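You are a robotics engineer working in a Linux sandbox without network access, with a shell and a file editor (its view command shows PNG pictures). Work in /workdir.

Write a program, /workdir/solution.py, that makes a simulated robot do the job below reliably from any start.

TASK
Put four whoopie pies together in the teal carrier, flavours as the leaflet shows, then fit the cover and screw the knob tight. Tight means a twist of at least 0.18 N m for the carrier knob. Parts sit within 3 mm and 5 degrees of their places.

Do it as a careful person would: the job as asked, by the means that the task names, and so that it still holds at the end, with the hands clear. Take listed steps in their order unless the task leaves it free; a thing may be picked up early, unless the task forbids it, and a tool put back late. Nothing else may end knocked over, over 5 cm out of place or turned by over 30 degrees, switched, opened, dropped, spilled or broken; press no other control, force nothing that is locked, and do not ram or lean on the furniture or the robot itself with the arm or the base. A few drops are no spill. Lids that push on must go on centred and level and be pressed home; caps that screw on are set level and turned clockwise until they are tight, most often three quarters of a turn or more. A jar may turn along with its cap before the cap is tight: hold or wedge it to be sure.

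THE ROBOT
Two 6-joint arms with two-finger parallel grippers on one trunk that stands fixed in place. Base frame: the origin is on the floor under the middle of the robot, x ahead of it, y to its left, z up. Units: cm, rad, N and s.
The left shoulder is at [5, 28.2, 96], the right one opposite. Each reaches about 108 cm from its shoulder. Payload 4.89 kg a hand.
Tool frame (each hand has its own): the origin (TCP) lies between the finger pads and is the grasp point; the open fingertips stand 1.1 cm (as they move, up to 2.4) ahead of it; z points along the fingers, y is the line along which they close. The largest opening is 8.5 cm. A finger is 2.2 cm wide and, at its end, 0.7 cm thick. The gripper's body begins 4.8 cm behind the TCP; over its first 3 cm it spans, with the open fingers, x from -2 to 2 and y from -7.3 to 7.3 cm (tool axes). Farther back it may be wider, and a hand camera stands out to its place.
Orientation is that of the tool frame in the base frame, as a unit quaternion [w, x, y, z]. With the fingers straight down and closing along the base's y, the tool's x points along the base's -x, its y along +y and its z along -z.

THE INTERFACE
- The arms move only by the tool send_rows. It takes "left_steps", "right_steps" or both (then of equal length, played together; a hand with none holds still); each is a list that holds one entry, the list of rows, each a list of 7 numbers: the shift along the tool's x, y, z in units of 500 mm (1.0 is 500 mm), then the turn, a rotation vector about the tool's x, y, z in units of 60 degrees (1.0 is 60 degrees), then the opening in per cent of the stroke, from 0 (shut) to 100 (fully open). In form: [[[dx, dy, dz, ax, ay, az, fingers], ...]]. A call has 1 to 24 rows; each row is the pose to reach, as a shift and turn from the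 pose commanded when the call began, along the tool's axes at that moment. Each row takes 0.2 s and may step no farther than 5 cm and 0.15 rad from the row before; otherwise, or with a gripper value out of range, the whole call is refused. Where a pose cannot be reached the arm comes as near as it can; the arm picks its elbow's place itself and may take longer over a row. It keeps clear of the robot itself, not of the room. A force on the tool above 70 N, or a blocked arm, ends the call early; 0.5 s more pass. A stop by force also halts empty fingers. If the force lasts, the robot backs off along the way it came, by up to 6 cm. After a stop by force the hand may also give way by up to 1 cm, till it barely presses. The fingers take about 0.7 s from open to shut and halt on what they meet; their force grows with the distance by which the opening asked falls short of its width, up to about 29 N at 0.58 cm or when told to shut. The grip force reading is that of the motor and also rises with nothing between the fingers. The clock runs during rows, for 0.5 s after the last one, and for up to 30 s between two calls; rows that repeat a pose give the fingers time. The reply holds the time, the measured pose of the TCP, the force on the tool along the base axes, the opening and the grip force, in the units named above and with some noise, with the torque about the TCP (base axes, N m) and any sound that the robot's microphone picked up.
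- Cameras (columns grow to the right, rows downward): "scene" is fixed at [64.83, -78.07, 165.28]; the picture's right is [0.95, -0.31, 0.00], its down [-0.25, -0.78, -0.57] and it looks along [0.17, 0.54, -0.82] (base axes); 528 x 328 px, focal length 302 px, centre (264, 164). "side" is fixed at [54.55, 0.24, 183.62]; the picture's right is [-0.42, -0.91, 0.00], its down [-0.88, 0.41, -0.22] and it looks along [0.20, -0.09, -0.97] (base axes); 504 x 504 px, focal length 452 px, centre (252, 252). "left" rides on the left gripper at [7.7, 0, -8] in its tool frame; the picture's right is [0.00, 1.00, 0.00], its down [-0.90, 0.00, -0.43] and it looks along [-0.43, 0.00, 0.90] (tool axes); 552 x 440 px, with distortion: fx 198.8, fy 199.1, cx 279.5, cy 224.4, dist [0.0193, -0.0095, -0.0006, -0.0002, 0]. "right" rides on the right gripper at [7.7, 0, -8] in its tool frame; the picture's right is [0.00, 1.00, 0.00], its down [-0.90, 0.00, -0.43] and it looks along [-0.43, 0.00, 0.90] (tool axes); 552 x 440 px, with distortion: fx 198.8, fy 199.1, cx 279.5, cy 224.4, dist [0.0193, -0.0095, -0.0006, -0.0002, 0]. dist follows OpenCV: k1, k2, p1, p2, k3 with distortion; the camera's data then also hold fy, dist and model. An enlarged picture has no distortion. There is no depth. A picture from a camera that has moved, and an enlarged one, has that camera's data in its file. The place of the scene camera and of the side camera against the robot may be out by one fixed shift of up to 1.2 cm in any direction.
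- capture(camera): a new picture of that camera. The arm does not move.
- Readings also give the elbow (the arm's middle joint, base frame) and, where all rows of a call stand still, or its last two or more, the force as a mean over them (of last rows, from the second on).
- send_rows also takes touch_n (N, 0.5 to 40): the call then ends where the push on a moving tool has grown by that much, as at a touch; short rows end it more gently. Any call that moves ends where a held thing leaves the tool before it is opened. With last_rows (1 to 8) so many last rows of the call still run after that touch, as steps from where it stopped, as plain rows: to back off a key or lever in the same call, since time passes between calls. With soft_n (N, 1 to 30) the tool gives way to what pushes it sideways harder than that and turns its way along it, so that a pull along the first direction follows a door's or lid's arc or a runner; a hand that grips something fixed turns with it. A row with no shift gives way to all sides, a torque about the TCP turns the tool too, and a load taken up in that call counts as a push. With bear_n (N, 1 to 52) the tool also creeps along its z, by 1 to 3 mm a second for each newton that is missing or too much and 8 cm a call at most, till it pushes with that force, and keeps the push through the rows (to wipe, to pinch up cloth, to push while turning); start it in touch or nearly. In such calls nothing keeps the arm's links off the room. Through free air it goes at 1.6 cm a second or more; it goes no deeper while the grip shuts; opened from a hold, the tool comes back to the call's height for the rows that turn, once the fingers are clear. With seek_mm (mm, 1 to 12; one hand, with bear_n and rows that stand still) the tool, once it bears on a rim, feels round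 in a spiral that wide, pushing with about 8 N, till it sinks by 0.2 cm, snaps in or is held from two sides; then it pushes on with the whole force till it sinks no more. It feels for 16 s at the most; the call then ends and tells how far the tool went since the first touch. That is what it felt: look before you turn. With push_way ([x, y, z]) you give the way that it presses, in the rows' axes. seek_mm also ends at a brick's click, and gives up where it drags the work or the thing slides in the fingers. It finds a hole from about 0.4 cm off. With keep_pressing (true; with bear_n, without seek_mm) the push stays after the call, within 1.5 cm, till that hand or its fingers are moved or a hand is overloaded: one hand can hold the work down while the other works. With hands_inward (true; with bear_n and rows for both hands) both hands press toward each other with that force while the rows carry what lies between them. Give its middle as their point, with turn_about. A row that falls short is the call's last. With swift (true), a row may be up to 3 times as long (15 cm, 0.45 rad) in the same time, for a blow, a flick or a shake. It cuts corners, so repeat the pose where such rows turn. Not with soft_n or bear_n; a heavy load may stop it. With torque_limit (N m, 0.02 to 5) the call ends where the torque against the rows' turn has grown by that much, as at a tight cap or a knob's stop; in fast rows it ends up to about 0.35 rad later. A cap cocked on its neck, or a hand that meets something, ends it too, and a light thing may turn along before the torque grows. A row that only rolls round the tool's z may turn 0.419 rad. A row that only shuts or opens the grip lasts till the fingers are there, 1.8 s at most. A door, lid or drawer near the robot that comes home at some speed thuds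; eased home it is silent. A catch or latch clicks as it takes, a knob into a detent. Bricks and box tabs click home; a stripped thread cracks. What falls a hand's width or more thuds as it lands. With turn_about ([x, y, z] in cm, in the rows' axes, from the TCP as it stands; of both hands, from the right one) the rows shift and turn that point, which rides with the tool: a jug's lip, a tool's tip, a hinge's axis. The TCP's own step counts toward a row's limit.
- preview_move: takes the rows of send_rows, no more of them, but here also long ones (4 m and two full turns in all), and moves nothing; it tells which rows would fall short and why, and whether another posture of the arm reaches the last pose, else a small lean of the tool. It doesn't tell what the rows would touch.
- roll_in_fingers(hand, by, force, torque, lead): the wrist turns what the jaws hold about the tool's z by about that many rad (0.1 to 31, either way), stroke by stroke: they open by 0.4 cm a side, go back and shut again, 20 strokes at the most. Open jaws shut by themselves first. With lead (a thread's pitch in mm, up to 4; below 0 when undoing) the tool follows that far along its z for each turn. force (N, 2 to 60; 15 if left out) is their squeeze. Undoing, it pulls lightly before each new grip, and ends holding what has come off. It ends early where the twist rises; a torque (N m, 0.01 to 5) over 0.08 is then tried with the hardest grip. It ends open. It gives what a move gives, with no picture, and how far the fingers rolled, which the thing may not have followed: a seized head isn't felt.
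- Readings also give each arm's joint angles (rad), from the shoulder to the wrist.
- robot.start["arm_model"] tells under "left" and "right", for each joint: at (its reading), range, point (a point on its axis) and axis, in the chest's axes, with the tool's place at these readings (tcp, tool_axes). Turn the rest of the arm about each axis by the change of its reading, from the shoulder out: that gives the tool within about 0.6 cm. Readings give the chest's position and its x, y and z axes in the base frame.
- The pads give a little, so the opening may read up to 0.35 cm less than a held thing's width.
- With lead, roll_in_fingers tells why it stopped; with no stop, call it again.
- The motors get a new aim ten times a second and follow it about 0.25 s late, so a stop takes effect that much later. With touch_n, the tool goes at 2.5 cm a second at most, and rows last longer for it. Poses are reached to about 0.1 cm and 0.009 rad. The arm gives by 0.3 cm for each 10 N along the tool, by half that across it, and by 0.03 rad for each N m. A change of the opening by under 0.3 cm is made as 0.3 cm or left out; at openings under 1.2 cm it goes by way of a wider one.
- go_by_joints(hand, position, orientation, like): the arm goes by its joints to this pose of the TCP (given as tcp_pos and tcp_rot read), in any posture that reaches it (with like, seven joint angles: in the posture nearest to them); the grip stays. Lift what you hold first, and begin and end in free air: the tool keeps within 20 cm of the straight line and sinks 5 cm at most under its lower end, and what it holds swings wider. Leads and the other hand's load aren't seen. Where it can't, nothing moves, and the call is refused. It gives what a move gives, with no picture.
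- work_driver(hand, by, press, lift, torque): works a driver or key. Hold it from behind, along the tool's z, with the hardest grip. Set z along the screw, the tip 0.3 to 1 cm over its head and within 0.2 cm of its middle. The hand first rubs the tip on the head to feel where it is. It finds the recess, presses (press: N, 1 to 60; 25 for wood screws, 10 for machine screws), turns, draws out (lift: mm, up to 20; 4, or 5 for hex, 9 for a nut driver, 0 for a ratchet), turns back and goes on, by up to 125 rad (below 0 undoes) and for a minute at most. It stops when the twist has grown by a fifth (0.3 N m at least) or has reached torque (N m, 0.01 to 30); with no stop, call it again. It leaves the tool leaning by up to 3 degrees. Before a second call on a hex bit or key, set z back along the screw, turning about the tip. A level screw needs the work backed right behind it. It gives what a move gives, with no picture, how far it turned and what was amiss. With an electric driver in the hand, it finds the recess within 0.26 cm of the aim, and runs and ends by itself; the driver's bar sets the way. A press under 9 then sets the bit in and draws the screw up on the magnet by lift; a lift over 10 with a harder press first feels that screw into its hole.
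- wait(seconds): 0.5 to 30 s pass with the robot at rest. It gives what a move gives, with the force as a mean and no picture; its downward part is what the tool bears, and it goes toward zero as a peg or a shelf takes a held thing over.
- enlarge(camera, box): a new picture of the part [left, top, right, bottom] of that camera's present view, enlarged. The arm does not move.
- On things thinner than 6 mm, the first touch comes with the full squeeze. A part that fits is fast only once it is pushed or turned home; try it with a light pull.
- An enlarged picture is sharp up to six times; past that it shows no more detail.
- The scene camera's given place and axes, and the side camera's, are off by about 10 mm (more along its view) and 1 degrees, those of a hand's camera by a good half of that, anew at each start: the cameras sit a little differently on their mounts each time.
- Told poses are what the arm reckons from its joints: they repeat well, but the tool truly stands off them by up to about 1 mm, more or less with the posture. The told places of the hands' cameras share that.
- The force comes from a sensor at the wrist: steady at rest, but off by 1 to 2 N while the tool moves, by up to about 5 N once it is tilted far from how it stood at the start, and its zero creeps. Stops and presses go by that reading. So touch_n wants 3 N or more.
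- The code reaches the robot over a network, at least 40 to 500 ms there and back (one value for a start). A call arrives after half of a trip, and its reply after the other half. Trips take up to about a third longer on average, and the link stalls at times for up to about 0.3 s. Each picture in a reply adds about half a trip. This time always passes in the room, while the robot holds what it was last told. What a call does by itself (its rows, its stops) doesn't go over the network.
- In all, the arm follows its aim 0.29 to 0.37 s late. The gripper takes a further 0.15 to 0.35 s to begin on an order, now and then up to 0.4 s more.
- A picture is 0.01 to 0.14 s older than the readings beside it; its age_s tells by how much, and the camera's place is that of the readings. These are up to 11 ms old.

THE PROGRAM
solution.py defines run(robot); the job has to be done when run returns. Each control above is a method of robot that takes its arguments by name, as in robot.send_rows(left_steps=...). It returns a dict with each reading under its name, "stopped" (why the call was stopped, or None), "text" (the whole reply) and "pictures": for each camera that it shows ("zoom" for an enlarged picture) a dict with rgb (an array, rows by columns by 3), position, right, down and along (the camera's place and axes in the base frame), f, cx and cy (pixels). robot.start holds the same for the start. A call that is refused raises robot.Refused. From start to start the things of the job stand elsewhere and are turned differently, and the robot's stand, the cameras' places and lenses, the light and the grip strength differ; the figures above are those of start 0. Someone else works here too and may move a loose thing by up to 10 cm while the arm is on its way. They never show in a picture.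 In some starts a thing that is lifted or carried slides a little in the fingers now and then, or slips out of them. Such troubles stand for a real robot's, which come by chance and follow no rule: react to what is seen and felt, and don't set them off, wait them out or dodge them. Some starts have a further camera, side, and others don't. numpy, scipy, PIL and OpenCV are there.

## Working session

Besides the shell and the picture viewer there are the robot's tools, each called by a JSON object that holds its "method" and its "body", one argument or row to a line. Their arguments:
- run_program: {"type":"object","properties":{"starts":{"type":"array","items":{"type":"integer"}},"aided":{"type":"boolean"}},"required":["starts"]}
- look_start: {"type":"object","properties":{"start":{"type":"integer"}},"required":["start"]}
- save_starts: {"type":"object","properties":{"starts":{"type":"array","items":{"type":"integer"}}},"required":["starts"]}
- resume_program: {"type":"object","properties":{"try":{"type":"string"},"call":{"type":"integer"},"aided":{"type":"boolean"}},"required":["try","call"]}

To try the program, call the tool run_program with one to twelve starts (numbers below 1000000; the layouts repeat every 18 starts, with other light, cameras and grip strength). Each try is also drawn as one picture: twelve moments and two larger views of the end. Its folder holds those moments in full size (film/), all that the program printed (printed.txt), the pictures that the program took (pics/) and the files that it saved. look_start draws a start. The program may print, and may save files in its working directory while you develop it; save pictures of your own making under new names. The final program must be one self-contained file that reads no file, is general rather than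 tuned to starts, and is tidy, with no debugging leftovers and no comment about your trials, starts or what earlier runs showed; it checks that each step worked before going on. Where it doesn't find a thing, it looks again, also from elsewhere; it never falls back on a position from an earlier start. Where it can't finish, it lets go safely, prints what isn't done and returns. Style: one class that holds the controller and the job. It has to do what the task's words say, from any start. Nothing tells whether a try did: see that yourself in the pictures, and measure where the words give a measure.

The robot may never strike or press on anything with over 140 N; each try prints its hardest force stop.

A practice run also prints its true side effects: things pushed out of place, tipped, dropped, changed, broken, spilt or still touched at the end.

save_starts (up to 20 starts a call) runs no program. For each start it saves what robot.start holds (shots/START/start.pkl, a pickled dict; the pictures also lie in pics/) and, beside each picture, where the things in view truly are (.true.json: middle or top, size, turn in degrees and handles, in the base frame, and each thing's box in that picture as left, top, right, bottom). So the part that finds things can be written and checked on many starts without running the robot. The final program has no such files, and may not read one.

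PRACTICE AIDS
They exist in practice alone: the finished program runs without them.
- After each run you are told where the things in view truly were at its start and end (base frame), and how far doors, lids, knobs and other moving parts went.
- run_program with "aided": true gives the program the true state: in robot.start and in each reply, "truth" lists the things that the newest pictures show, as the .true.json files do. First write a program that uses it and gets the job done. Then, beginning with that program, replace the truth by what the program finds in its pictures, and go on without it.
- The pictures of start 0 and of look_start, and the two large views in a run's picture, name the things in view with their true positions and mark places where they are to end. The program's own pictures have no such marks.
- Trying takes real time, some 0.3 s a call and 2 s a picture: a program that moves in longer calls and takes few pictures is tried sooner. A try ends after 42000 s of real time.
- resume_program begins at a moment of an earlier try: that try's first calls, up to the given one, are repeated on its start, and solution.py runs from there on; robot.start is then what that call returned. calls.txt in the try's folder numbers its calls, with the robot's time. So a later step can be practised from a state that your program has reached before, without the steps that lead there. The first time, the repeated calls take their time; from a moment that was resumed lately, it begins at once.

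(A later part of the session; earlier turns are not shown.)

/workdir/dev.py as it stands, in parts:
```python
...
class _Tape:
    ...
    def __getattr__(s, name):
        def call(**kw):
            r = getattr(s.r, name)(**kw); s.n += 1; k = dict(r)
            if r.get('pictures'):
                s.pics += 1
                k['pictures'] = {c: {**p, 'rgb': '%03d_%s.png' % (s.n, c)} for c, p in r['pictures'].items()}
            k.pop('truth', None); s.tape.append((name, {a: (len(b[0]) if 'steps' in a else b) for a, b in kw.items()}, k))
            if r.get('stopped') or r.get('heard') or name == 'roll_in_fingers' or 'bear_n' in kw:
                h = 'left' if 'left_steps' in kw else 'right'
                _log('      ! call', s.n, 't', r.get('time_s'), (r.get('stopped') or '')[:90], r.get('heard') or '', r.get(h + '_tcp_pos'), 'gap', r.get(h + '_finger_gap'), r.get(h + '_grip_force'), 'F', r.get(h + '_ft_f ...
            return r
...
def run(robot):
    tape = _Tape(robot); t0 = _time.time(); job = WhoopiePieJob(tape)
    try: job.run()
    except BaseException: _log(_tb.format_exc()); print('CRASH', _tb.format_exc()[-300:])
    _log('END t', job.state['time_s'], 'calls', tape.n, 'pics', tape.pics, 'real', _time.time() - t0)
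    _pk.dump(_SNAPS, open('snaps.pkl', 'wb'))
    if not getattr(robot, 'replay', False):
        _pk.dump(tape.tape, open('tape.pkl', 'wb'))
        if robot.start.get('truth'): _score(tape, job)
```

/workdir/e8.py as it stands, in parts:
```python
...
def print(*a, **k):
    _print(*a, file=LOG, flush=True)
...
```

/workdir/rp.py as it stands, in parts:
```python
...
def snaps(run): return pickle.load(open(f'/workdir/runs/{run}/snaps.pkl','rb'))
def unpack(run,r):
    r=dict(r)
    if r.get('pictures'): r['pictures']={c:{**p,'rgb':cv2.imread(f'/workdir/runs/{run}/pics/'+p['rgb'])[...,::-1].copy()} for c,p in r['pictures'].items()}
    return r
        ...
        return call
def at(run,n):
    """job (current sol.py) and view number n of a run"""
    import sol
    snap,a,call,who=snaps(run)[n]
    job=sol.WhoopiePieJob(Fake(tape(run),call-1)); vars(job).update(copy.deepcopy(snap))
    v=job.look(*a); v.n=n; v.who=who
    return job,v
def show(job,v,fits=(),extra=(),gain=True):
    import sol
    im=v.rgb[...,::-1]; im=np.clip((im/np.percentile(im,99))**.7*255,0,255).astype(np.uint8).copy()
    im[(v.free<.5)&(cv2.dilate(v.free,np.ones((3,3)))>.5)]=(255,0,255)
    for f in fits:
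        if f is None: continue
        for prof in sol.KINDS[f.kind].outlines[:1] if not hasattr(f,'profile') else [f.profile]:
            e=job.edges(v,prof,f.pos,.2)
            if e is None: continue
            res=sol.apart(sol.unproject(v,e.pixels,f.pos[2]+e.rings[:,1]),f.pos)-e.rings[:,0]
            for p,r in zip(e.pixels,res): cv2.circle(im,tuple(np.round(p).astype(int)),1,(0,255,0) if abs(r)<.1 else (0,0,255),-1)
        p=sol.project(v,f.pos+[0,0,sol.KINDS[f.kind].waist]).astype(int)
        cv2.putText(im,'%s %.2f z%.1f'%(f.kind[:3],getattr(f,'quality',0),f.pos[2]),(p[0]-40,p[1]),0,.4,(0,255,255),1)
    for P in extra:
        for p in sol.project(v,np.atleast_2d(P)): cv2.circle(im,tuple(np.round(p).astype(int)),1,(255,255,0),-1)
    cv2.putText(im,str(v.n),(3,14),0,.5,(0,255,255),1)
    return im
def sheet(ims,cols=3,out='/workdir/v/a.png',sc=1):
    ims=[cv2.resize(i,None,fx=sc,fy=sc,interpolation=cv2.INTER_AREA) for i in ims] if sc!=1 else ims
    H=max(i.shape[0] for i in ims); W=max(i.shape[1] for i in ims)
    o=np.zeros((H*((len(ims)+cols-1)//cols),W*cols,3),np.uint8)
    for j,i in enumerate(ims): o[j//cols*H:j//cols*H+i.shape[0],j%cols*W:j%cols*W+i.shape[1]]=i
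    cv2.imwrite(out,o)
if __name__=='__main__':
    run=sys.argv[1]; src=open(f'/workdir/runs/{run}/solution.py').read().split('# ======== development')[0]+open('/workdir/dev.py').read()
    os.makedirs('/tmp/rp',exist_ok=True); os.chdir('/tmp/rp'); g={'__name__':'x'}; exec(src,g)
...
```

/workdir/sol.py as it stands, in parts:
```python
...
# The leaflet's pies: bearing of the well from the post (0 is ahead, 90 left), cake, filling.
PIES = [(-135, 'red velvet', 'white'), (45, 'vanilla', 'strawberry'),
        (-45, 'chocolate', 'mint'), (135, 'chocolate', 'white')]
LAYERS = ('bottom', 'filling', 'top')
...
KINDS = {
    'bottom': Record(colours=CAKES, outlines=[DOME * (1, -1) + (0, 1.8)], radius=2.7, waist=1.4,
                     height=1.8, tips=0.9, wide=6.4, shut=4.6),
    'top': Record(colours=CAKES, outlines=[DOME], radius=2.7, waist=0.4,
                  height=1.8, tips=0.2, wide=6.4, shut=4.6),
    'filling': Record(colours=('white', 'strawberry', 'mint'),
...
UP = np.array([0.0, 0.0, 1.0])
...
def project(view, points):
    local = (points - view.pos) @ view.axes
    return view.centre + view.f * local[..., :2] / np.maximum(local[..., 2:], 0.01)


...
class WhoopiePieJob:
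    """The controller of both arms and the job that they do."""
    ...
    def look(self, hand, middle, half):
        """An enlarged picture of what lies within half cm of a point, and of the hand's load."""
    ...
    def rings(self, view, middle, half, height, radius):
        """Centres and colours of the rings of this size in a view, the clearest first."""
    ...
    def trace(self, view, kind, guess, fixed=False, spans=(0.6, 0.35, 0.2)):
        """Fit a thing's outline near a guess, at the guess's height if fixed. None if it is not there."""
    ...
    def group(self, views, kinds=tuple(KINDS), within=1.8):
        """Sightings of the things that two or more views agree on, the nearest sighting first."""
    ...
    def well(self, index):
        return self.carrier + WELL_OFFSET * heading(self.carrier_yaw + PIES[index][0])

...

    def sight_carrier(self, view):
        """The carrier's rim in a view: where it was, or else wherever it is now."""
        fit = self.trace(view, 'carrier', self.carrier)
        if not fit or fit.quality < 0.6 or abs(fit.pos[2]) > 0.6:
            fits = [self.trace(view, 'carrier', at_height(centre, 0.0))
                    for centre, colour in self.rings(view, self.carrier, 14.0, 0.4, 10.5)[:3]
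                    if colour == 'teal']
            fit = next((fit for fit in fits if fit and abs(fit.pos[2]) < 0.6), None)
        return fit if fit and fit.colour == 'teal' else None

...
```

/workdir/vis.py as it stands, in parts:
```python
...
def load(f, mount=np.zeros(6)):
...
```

```bash
cd /workdir; sed -i "s/if not getattr(robot, 'replay', False):/if getattr(robot, 'replay', False) is not True:/" dev.py; python - <<'EOF'
s=open('/workdir/rp.py').read()
i=s.index('def at(run,n):'); j=s.index('def show(')
s=s[:i]+'''class One:
    def __init__(s,run,call):
        import json
        f=f'/workdir/runs/{run}/pics/{call:03d}_zoom'; s.p={k:np.array(v) if isinstance(v,list) else v for k,v in json.load(open(f+'.json')).items()}
        s.p['rgb']=cv2.imread(f+'.png')[...,::-1].copy()
    def enlarge(s,**k): return {'pictures':{'zoom':s.p}}
def at(run,n):
    """job (current sol.py) and view number n of a run"""
    import sol
    snap,a,call,who=snaps(run)[n]
    job=sol.WhoopiePieJob.__new__(sol.WhoopiePieJob); vars(job).update(copy.deepcopy(snap)); job.robot=One(run,call)
    v=job.look(*a); v.n=n; v.who=who
    return job,v
'''+s[j:]
open('/workdir/rp.py','w').write(s)
EOF
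python - <<'EOF'
import sys; sys.path.insert(0,'/workdir')
from rp import *
from sol import *
ims=[]
for n in (47,62,63,64,66,67):
    job,v=at('013_start9',n)
    i=0 if n==47 else 3
    g=job.well(i)+3.2*UP
    f=job.trace(v,'filling',g); print(n,f and (f.pos.round(2),f.quality,f.colour,len(f.profile)))
    im=show(job,v,[f]); c=project(v,g+UP).astype(int); r=int(5*v.f/np.linalg.norm(v.pos-g))
    im=cv2.copyMakeBorder(im,300,300,300,300,0)[c[1]+300-r:c[1]+300+r,c[0]+300-r:c[0]+300+r]
    ims.append(cv2.resize(im,(400,400),interpolation=cv2.INTER_CUBIC))
sheet(ims)
EOF
```

```text
47 NoneTraceback (most recent call last):
  File "<stdin>", line 6, in <module>
  File "/workdir/rp.py", line 30, in at
    job=sol.WhoopiePieJob.__new__(sol.WhoopiePieJob); vars(job).update(copy.deepcopy(snap)); job.robot=One(run,call)
                                                                                                       ~~~^^^^^^^^^^
  File "/workdir/rp.py", line 23, in __init__
    f=f'/workdir/runs/{run}/pics/{call:03d}_zoom'; s.p={k:np.array(v) if isinstance(v,list) else v for k,v in json.load(open(f+'.json')).items()}
                                                                                                                        ~~~~^^^^^^^^^^^
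FileNotFoundError: [Errno 2] No such file or directory: '/workdir/runs/013_start9/pics/227_zoom.json'
```

View /workdir/v/a.png

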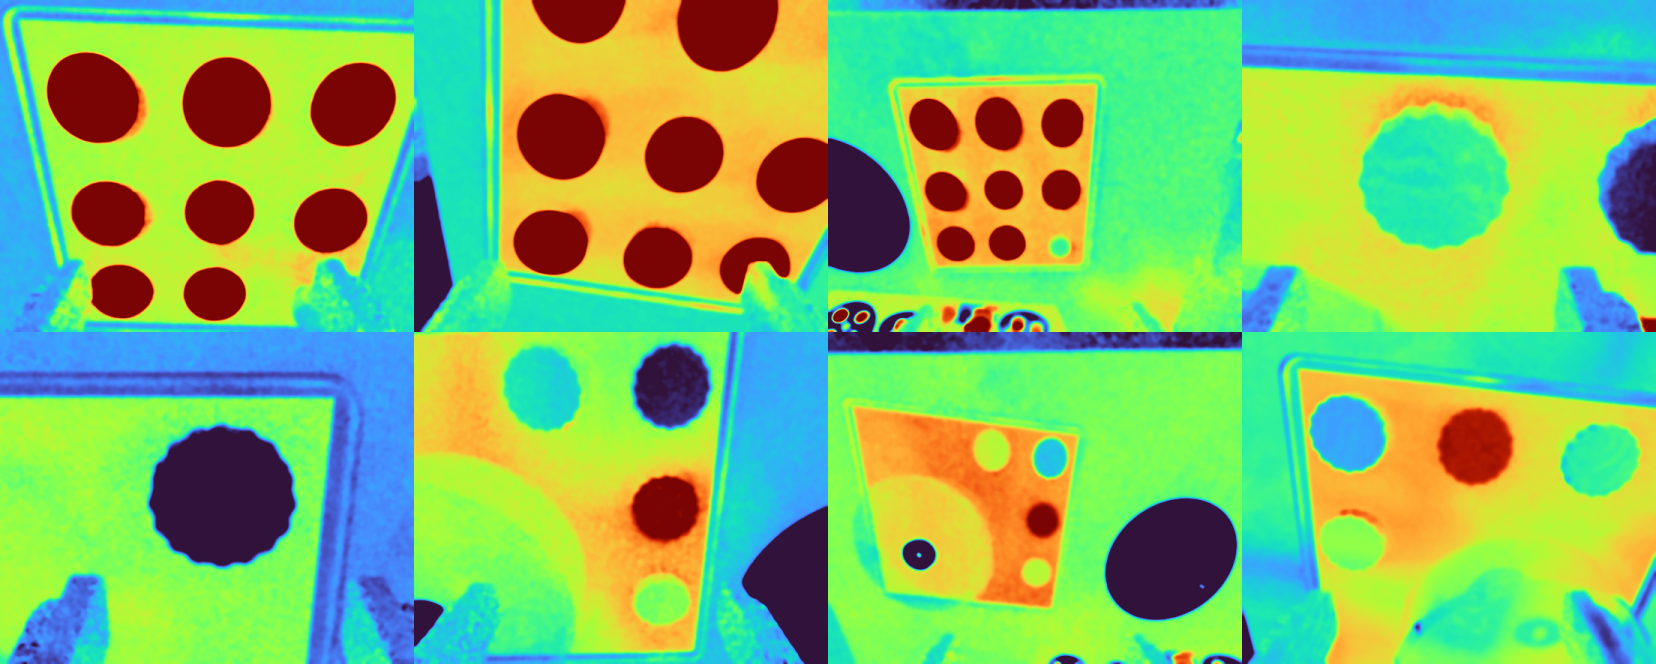

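```bash
cd /workdir; ls runs/013_start9/pics/*zoom.png | wc -l; ls runs/013_start9/pics/*zoom.png | tail -12 | xargs -n1 basename | tr '\n' ' '; grep -n enlarge runs/013_start9/calls.txt | tail -8 | tr '\n' ' '; python - <<'EOF'
import sys; sys.path.insert(0,'/workdir')
from rp import *
S=snaps('013_start9'); print([(n,S[n][2]) for n in list(S)[-12:]])
EOF
```

```text
67
238_zoom.png 244_zoom.png 246_zoom.png 249_zoom.png 257_zoom.png 260_zoom.png 265_zoom.png 267_zoom.png 270_zoom.png 272_zoom.png 274_zoom.png 277_zoom.png 219:219 457.0 s enlarge 222:222 463.2 s enlarge 227:227 472.4 s enlarge 229:229 476.3 s enlarge 231:231 481.3 s enlarge 233:233 485.6 s enlarge 235:235 488.8 s enlarge 238:238 494.3 s enlarge [(56, 202), (57, 207), (58, 209), (59, 212), (60, 219), (61, 222), (62, 227), (63, 229), (64, 231), (65, 233), (66, 235), (67, 238)]
```

```bash
cd /workdir; python - <<'EOF'
s=open('/workdir/rp.py').read()
s=s.replace("""    def __init__(s,run,call):
        import json
        f=f'/workdir/runs/{run}/pics/{call:03d}_zoom';""","""    def __init__(s,run,n):
        import json
        f=zooms(run)[n-1][:-4];""").replace("job.robot=One(run,call)","job.robot=One(run,n)")
s=s.replace("class One:","""@functools.lru_cache(9)
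def zooms(run):
    import glob
    return sorted(glob.glob(f'/workdir/runs/{run}/pics/*_zoom.png'),key=lambda f:int(os.path.basename(f).split('_')[0]))
def crop(im,v,g,half=5,size=400):
    import sol
    c=sol.project(v,np.array(g,float)).astype(int); r=int(half*v.f/np.linalg.norm(v.pos-g))
    im=cv2.copyMakeBorder(im,900,900,900,900,0)[c[1]+900-r:c[1]+900+r,c[0]+900-r:c[0]+900+r]
    im=cv2.resize(im,(size,size),interpolation=cv2.INTER_CUBIC); cv2.putText(im,str(v.n),(3,14),0,.5,(0,255,255),1)
    return im
class One:""")
s=s.replace("""    return {c:{**p,'rgb':cv2""","""    return {c:{**p,'rgb':cv2""")
open('/workdir/rp.py','w').write(s)
d=open('/workdir/dev.py').read()
d=d.replace("'rgb': '%03d_%s.png' % (s.n, c)}","'rgb': s.pics}")
open('/workdir/dev.py','w').write(d)
s=open('/workdir/rp.py').read()
s=s.replace("""cv2.imread(f'/workdir/runs/{run}/pics/'+p['rgb'])""","""cv2.imread(f'/workdir/runs/{run}/pics/'+p['rgb'] if isinstance(p['rgb'],str) else zooms(run)[p['rgb']-1])""")
open('/workdir/rp.py','w').write(s)
EOF
python - <<'EOF'
import sys; sys.path.insert(0,'/workdir')
from rp import *
from sol import *
ims=[]
for n in (47,62,63,64,66,67):
    job,v=at('013_start9',n)
    i=0 if n==47 else 3
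    g=job.well(i)+3.2*UP
    f=job.trace(v,'filling',g); print(n,f and (f.pos.round(2),f.quality,f.colour,len(f.profile)))
    ims.append(crop(show(job,v,[f]),v,g+UP))
sheet(ims)
EOF
```

```text
47 (array([ 72.9 , -14.84,   3.51]), np.float64(1.0), 'white', 2)
62 (array([74.67, -6.41,  4.51]), np.float64(0.8020833333333334), 'white', 2)
63 (array([75.48, -7.82,  5.35]), np.float64(0.8541666666666666), 'white', 2)
64 (array([75.57, -6.71,  4.31]), np.float64(0.9375), 'white', 2)
66 (array([74.67, -6.44,  4.49]), np.float64(0.8333333333333334), 'white', 2)
67 (array([75.31, -6.64,  3.44]), np.float64(1.0), 'white', 2)
```

View /workdir/v/a.png

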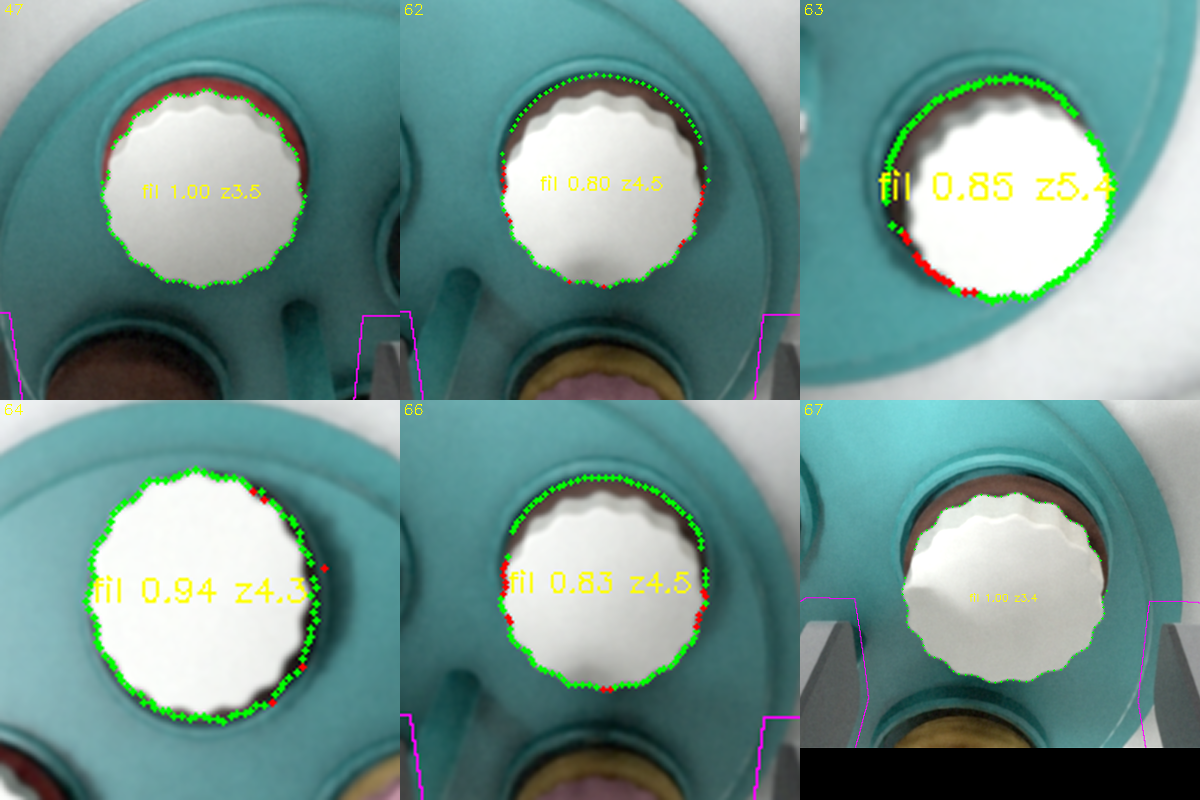

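```bash
cd /workdir; cat > lg.py <<'EOF'
import sys,re
# lg.py RUN [t0] [t1]: compact log
run=sys.argv[1]; t0=float(sys.argv[2]) if len(sys.argv)>2 else 0; t1=float(sys.argv[3]) if len(sys.argv)>3 else 1e9
t=0; out=[]
for l in open(f'/workdir/runs/{run}/log.txt'):
    m=re.search(r' t (\d+\.\d+)',l)
    if m: t=float(m.group(1))
    if not t0<=t<=t1 or 'sight_carrier' in l and 'None' not in l and not re.search(r'd \[.*(0\.[2-9]|[1-9]\.)\d*,',l): continue
    l=l.rstrip()
    for a,b in (('sight_part -> ','sp '),('sight_load -> ','sl '),('measure_layer -> ','ml '),('s=True','S'),('s=False','U'),('chocolate','choc'),('red velvet','red'),('strawberry','straw'),('filling','fil'),('bottom','bot'),('view','v'),(' = None [',' ['),('right','R'),('left','L'),(', ',','),('.00',''),(',0.0]',']'),('inspect -> = ','=> '),('release -> = ','rel '),('pick -> = ','=> ')): l=l.replace(a,b)
    if re.match(r'\s*(sp|sl|ml|=>|rel) ',l) and out and len(out[-1])<330: out[-1]+=' | '+l.strip()
    else: out.append(l)
print('\n'.join(out))
EOF
python lg.py 013_start14 100 400 | cut -c1-330 | head -70
```

```text
 inspect [0] t 116.60 | ml v23 0 = [0.07,-0.01] | => True
add_layer 1 t 116.60
 pick R <vanilla U bot [67.65,20.45,0.4]> bot 0 t 116.60 | sp R <vanilla S bot [67.63,20.47,0.4]> bot 13 = v24 | sp R <vanilla S bot [67.6,20.48,0.4]> bot 5 = v25 | => True [0.05,0.0,3.14] 4.80 3.90 yaw-0 lean0 | sl v26 [0.01,-0.0,3.14] 4.77 3.40 | sl v27 [0.01,-0.0,3.14] 4.77 3.10 | rel <bot vanilla [81.19,-10.07,1.44] S>
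 inspect [1] t 154 | ml v28 1 = [-0.0,-0.01] | => True
add_layer 2 t 154
 pick R <choc U bot [74.52,10.44,0.4]> bot 0 t 154 | sp R <choc S bot [74.53,10.43,0.4]> bot 13 = v29 | sp R <choc S bot [74.5,10.45,0.4]> bot 5 = v30 | => True [-0.02,-0.0,3.2] 4.80 3.80 yaw-0 lean-0 | sl v31 [-0.04,-0.0,3.2] 4.77 3.60 | sl v32 [-0.05,-0.0,3.2] 4.77 3.90 | rel <bot choc [81.59,-18.58,1.52] S>
 inspect [2] t 189.80 | ml v33 2 = [-0.03,-0.04] | => True
add_layer 3 t 189.80
 find_relay_spot -> <choc U bot [77.7,27.35,0.4]> bot = [66.63,12.28,0.4]
 pick L <choc U bot [77.7,27.35,0.4]> bot 0 t 196.50 | sp L <choc S bot [77.72,27.39,0.4]> bot 13 = v35 | sp L <choc S bot [77.73,27.41,0.4]> bot 5 = v36 | => True [0.04,-0.0,3.06] 4.80 3.70 yaw0 lean0
 put_down [66.63,12.28,0.4] t 212.10 | rel <bot choc [66.62,12.19,0.41] S>
 recover t 226.90
 pick R <bot choc [66.62,12.19,0.41] S> bot 0 t 226.90 | sp R <bot choc [66.56,12.23,0.4] S> bot 13 = v37 | sp R <bot choc [66.56,12.21,0.4] S> bot 5 = v38 | => True [-0.03,-0.0,3.19] 4.80 3.70 yaw-0 lean-0
      ! call 136 t 254.70 stopped in row 6 (R hand): the held thing L the tool; the commanded pose is now the thud [71.73,-6.85,87.83] gap 4.56 0.10 F [0.90,0.60,0.10] T [-0.10,0.13,-0.01]
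      ~ move R [72.72,-10.47,13.79] yaw-0 lean-0 False calls 1 off [-0.99,3.62,-0.02] yaw-0 lean-0 carry_over
 recover t 254.70
  survey 0 t 254.70
   inspect t 254.70 | ml v39 0 = [0.09,-0.0] | ml v39 1 = [-0.0,-0.0] | ml v39 2 = [-0.03,-0.06] | => True
  survey -> = None <straw U fil [73.62,-31.84,0.4]>
   <white U fil [82.1,-31.69,0.4]>
   <mint U fil [65.29,-31.99,0.4]>
   <white U fil [65.42,-39.94,0.4]>
   <teal U cover [79.27,-48.03,0.4]>
   <vanilla U top [83.08,8.93,0.4]>
   <choc U top [69.33,29.02,0.4]>
   <choc U top [76.2,18.97,0.4]>
   <white U knob [86.19,25.79,0.4]>
   <red U top [84.68,17.35,0.4]>
   <choc U top [69.85,0.43,0.4]> {'R': np.float32(0.08076993),'L': np.float32(0.2014482)} [77.17,-14.52]
 inspect t 276 | ml v46 0 = [0.09,-0.0] | ml v46 1 = [0.0,0.0] | ml v46 2 = [-0.02,-0.06] | => True
add_layer 3 t 285
 survey 0 t 285
  inspect t 285 | ml v47 0 = [0.09,-0.0] | ml v47 1 = [-0.0,-0.0] | ml v47 2 = [-0.02,-0.06] | => True
 survey -> = None <straw U fil [73.61,-31.82,0.4]>
   <white U fil [82.1,-31.68,0.4]>
   <mint U fil [65.28,-31.94,0.4]>
   <white U fil [65.41,-39.94,0.4]>
   <teal U cover [79.26,-48.02,0.4]>
   <vanilla U top [83.07,8.93,0.4]>
   <choc U top [69.32,29.03,0.4]>
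   <choc U top [76.19,18.97,0.4]>
   <white U knob [86.19,25.79,0.4]>
   <red U top [84.66,17.36,0.4]>
   <choc U top [69.84,0.44,0.4]> {'R': np.float32(0.08076993),'L': np.float32(0.2014482)} [77.16,-14.51]
 pick R <choc U top [69.84,0.44,0.4]> bot 0 t 307.20 | sp R <choc S bot [69.6,0.47,0.4]> bot 13 = v54 | sp R <choc S top [70.09,0.47,0.4]> bot 5 = None | => False
 recover t 324.60
 survey 0 t 326.90
  inspect t 326.90 | ml v56 0 = [0.08,-0.0] | ml v56 1 = [-0.0,-0.0] | ml v56 2 = [-0.03,-0.06] | => True
 survey -> = None <straw U fil [73.62,-31.82,0.4]>
   <white U fil [82.1,-31.69,0.4]>
   <mint U fil [65.3,-31.95,0.4]>
   <white U fil [65.43,-39.93,0.4]>
   <teal U cover [79.27,-48.04,0.4]>
   <vanilla U top [83.06,8.91,0.4]>
   <choc U top [69.32,29.03,0.4]>
   <choc U top [76.19,18.97,0.4]>
   <white U knob [86.19,25.79,0.4]>
   <red U top [84.66,17.37,0.4]>
   <choc S top [70.09,0.47,0.4]> {'R': np.float32(0.08076993),'L': np.float32(0.2014482)} [77.15,-14.51]
 pick R <choc U top [76.19,18.97,0.4]> bot 8 t 347 | sp R <choc S top [76.14,18.91,0.4]> bot 13 = None | => False
 recover t 358.80
 survey 0 t 358.80
  inspect t 358.80 | ml v64 0 = [0.09,-0.0] | ml v64 1 = [-0.0,-0.0] | ml v64 2 = [-0.03,-0.06] | => True
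 survey -> = None <straw U fil [73.61,-31.83,0.4]>
   <white U fil [82.09,-31.69,0.4]>
   <mint U fil [65.29,-31.97,0.4]>
   <white U fil [65.4,-39.94,0.4]>
   <teal U cover [79.26,-48.04,0.4]>
   <vanilla U top [83.07,8.92,0.4]>
   <choc U top [69.32,29.02,0.4]>
```

```bash
cd /workdir; for s in 3 10; do echo == $s; python lg.py 013_start$s | grep -vE "^ +<" | grep -E "!|~|None|False|survey|refind" | cut -c1-260 | head -32; done
```

```text
== 3
 find_wells -> = None 10.97
get_bearings -> = None <white U fil [74.07,-43.67,0.4]>
      ~ move R [82.14,10.35,3.48] None True calls 3 off [0.03,-0.01,0.05] yaw0 lean8 lower | => True [0.18,0.0,3.18] 4.77 4.50 yaw0 lean8 | sl v31 [0.26,0.0,3.16] 4.72 3.90 | sl v32 [0.3,0.0,3.16] 4.72 4.20 | rel <bot choc [87.82,-16.11,1.44] S>
 pick R <straw U fil [83.32,-36.66,0.4]> fil 0 t 307.80 | sp R <straw S fil [83.28,-36.64,0.4]> fil 13 = v48 | sp R <straw S fil [83.25,-36.61,0.4]> fil 5 = v49 | => False
      ! call 221 t 409.80 stopped in row 3 (R hand): the held thing L the tool; the commanded pose is now the  [91.60,-37.51,76.84] gap 4.40 2.20 F [-0.40,0.30,0.90] T [-0.04,-0.01,0.03] | => True [-0.05,-0.0,2.4] 4.40 2.10 yaw35 lean-0 | sl v62 [-0.06,0.0,2.4
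 inspect [3] t 429.90 | ml v64 3 = None | ml v65 3 = None | ml v66 3 = None | ml v67 3 = None | => False
 pick R <fil white U [77.89,-9.46,3.2]> fil 0 t 441.10 | sp R <fil white S [77.12,-9.38,4.36]> fil 13 = v68 | sp R <fil white S [77.9,-9.33,3.2]> fil 5 = v69 | => False
 inspect [3] t 486.20 | ml v74 3 = None | ml v75 3 = None | ml v76 3 = None | ml v77 3 = None | => False
 pick R <fil white U [77.9,-9.44,3.2]> fil 0 t 497.40 | sp R <fil white S [77.14,-9.38,4.38]> fil 13 = v78 | sp R <fil white S [77.94,-9.34,3.2]> fil 5 = v79 | => False
      ! call 296 t 535.50 stopped in row 15 (R hand): the held thing L the tool; the commanded pose is now th  [77.93,-9.42,80.76] gap 4.29 0.10 F [-0.60,-0.70,0.70] T [0.10,-0.07,0.01]
      ~ move R [77.95,-9.43,6.75] None False calls 1 off [-0.02,0.01,-0.03] yaw0 lean-0 lower
  survey 0 t 537.40
   inspect t 537.40 | ml v83 0 = None | ml v83 1 = [-0.06,0.09] | ml v83 2 = [0.01,0.07] | ml v83 3 = None | ml v84 0 = None | ml v84 3 = None | ml v85 0 = [0.02,0.05] | ml v85 3 = None | ml v86 3 = None | => False
  survey -> = None <teal U cover [86.75,-53.48,0.4]>
 inspect t 567.60 | ml v93 0 = None | ml v93 1 = [-0.05,0.1] | ml v93 2 = [0.01,0.09] | ml v94 0 = None | ml v95 0 = [0.02,0.07] | => True
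 pick R <bot choc U [77.88,-9.47,1.4]> bot 0 t 585.20 | sp R <bot choc U [77.88,-9.47,1.4]> bot 13 = None | => False
 survey 0 t 587.70
  inspect t 587.70 | ml v97 0 = None | ml v97 1 = [-0.05,0.09] | ml v97 2 = [0.01,0.08] | ml v98 0 = [0.01,0.1] | => True
 survey -> = None <teal U cover [86.81,-53.5,0.4]>
 pick L <choc U top [72.44,26.86,0.4]> bot 0 t 616.90 | sp L <choc S top [72.47,26.88,0.4]> bot 13 = None | => False
 survey 0 t 619.30
  inspect t 619.30 | ml v107 0 = None | ml v107 1 = [-0.06,0.09] | ml v107 2 = [0.0,0.07] | ml v108 0 = [-0.0,0.1] | => True
      ~ move R [76.0,-8.0,29.0] yaw-0 lean-0 True calls 3 off [-0.01,-0.01,0.03] yaw0 lean0 travel
 survey -> = None <teal U cover [86.76,-53.52,0.4]>
 pick L <choc U top [81.73,18.93,0.4]> bot 0 t 653.10 | sp L <choc S top [81.74,18.99,0.4]> bot 13 = None | => False
 survey 0 t 655.40
  inspect t 655.40 | ml v117 0 = None | ml v117 1 = [-0.05,0.09] | ml v117 2 = [0.01,0.08] | ml v118 0 = None | ml v119 0 = [0.03,0.06] | => True
 survey -> = None <teal U cover [86.78,-53.51,0.4]>
 survey 1 t 689.50
  inspect t 689.50 | ml v126 0 = None | ml v126 1 = [-0.06,0.09] | ml v126 2 = [0.01,0.08] | ml v127 0 = None | ml v128 0 = [0.02,0.07] | => True
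 survey -> = None <teal U cover [86.78,-53.51,0.4]>
 survey 2 t 725.80
== 10
 find_wells -> = None -8.71
      ~ move L [76.0,26.0,29.0] yaw-0 lean-0 True calls 3 off [-0.02,0.04,0.05] yaw-0 lean0 travel
get_bearings -> = None <white U fil [84.49,-35.15,0.4]>
      ! call 156 t 307.70 stopped in row 3 (R hand): the held thing L the tool; the commanded pose is now the  [68.10,-43.93,76.91] gap 4.65 9.80 F [0.40,0,0.50] T [0,0.07,-0.04] | => True [-0.02,0.0,2.47] 4.44 3.30 yaw0 lean-0 | sl v45 [-0.04,0.0,2.47] 4.44 3
 pick R <straw U fil [76.03,-35.53,0.4]> fil 0 t 328.50 | sp R <straw S fil [76.0,-35.54,0.4]> fil 13 = v48 | sp R <straw S fil [76.0,-35.54,0.4]> fil 5 = None | => False
 survey 0 t 340.10
 survey -> = None <white U fil [84.47,-35.1,0.4]>
 inspect [3] t 476.30 | ml v71 3 = None | ml v72 3 = None | ml v73 3 = None | ml v74 3 = None | => False
      ! call 263 t 503.30 stopped in row 3 (R hand): the held thing L the tool; the commanded pose is now the  [76.27,-11.36,79.64] gap 4.39 2.70 F [0,0,0.70] T [0.02,0.04,-0.01] | => True [0.0,-0.0,2.37] 4.39 1.90 yaw-5 lean-0 | sl v77 [0.01,0.0,2.37] 4.39 1.
 inspect [3] t 522.60 | ml v79 3 = None | ml v80 3 = None | ml v81 3 = [-0.12,0.04] | => True
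inspect t 530.60 | ml v82 0 = None | ml v82 1 = [-0.06,0.02] | ml v82 2 = [-0.05,-0.01] | ml v82 3 = None | ml v83 0 = [-0.12,0.01] | ml v83 3 = None | ml v84 3 = None | ml v85 3 = None | => False
 inspect [3] t 578.50 | ml v90 3 = None | ml v91 3 = None | ml v92 3 = [-0.08,-0.0] | => True
inspect t 586.50 | ml v93 0 = [-0.1,-0.02] | ml v93 1 = [-0.06,0.02] | ml v93 2 = [-0.06,0.01] | ml v93 3 = None | ml v94 3 = None | ml v95 3 = [-0.08,0.0] | => True
```

```bash
cd /workdir; python lg.py 013_start3 305 345 | cut -c1-300;  python lg.py 013_start3 520 540 | cut -c1-400; python - <<'EOF'
import sys; sys.path.insert(0,'/workdir')
from rp import *
from sol import *
ims=[]
for run,n,k,g in (('013_start14',54,'bottom',(69.8,.5,0)),('013_start14',55,'bottom',(69.8,.5,0)),('013_start10',48,'filling',(76,-35.6,.4)),('013_start10',49,'filling',(76,-35.6,.4)),('013_start3',49,'filling',(83.2,-36.7,.4)),('013_start3',83,'filling',(79.5,-17.7,3.2))):
    job,v=at(run,n); g=np.array(g,float)
    for kk in (k,'top') if k=='bottom' else (k,):
        f=job.trace(v,kk,g+(KINDS[k].waist-KINDS[kk].waist)*UP); print(n,kk,f and (f.pos.round(2),round(f.quality,2),f.colour,len(f.profile),f.share), job.rings(v,v.middle,v.half,1.5,2.55)[:2] if n==49 else '')
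    ims.append(crop(show(job,v,[job.trace(v,k,g)]),v,g+UP))
sheet(ims)
EOF
```

```text
 inspect [0] t 307.80 | ml v47 0 = [0.02,0.09] | => True
add_layer 1 t 307.80
 pick R <straw U fil [83.32,-36.66,0.4]> fil 0 t 307.80 | sp R <straw S fil [83.28,-36.64,0.4]> fil 13 = v48 | sp R <straw S fil [83.25,-36.61,0.4]> fil 5 = v49 | => False
 recover t 325.30
 pick R <straw S fil [83.25,-36.61,0.4]> fil 0 t 327.70 | sp R <straw S fil [83.29,-36.61,0.4]> fil 13 = v50 | sp R <straw S fil [83.28,-36.59,0.4]> fil 5 = v51 | => True [-0.04,-0.0,2.58] 4.40 2.90 yaw-35 lean0 | sl v52 [0.03,-0.0,2.58] 4.40 2.70 | sl v53 [0.0,0.0,2.58] 4.40 2.40 | rel <fil straw [
      ! call 296 t 535.50 stopped in row 15 (R hand): the held thing L the tool; the commanded pose is now th  [77.93,-9.42,80.76] gap 4.29 0.10 F [-0.60,-0.70,0.70] T [0.10,-0.07,0.01]
      ~ move R [77.95,-9.43,6.75] None False calls 1 off [-0.02,0.01,-0.03] yaw0 lean-0 lower
 recover t 535.50
  survey 0 t 537.40
   inspect t 537.40 | ml v83 0 = None | ml v83 1 = [-0.06,0.09] | ml v83 2 = [0.01,0.07] | ml v83 3 = None | ml v84 0 = None | ml v84 3 = None | ml v85 0 = [0.02,0.05] | ml v85 3 = None | ml v86 3 = None | => False
  survey -> = None <teal U cover [86.75,-53.48,0.4]>
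   <vanilla U top [90.98,11.05,0.4]>
   <choc U top [72.45,26.86,0.4]>
   <choc U top [81.72,18.94,0.4]>
   <white U knob [89.6,28.16,0.4]>
   <red U top [90.33,19.56,0.4]>
   <bot choc U [77.88,-9.47,1.4]> {'R': np.float32(0.10957711),'L': np.float32(0.14873083)} [82.86,-12.8]
54 bottom (array([69.78,  0.48, -0.07]), np.float64(1.0), 'chocolate', 6, np.float64(1.0)) 
54 top (array([69.79,  0.48,  0.94]), np.float64(1.0), 'chocolate', 6, np.float64(1.0)) 
55 bottom (array([ 6.977e+01,  4.600e-01, -2.000e-02]), np.float64(1.0), 'chocolate', 6, np.float64(1.0)) 
55 top (array([69.84,  0.46,  0.77]), np.float64(1.0), 'chocolate', 6, np.float64(1.0)) 
48 filling (array([ 75.93, -35.5 ,   0.61]), np.float64(0.98), 'strawberry', 2, np.float64(1.0)) 
49 filling None [(array([ 71.78507628, -39.92209855,   1.5       ]), 'strawberry')]
49 filling (array([ 83.18, -36.56,   0.52]), np.float64(1.0), 'strawberry', 2, np.float64(1.0)) [(array([ 83.065356  , -36.51880905,   1.5       ]), 'strawberry')]
83 filling (array([ 79.4 , -17.5 ,   4.08]), np.float64(0.98), 'white', 1, np.float64(1.0)) 
```

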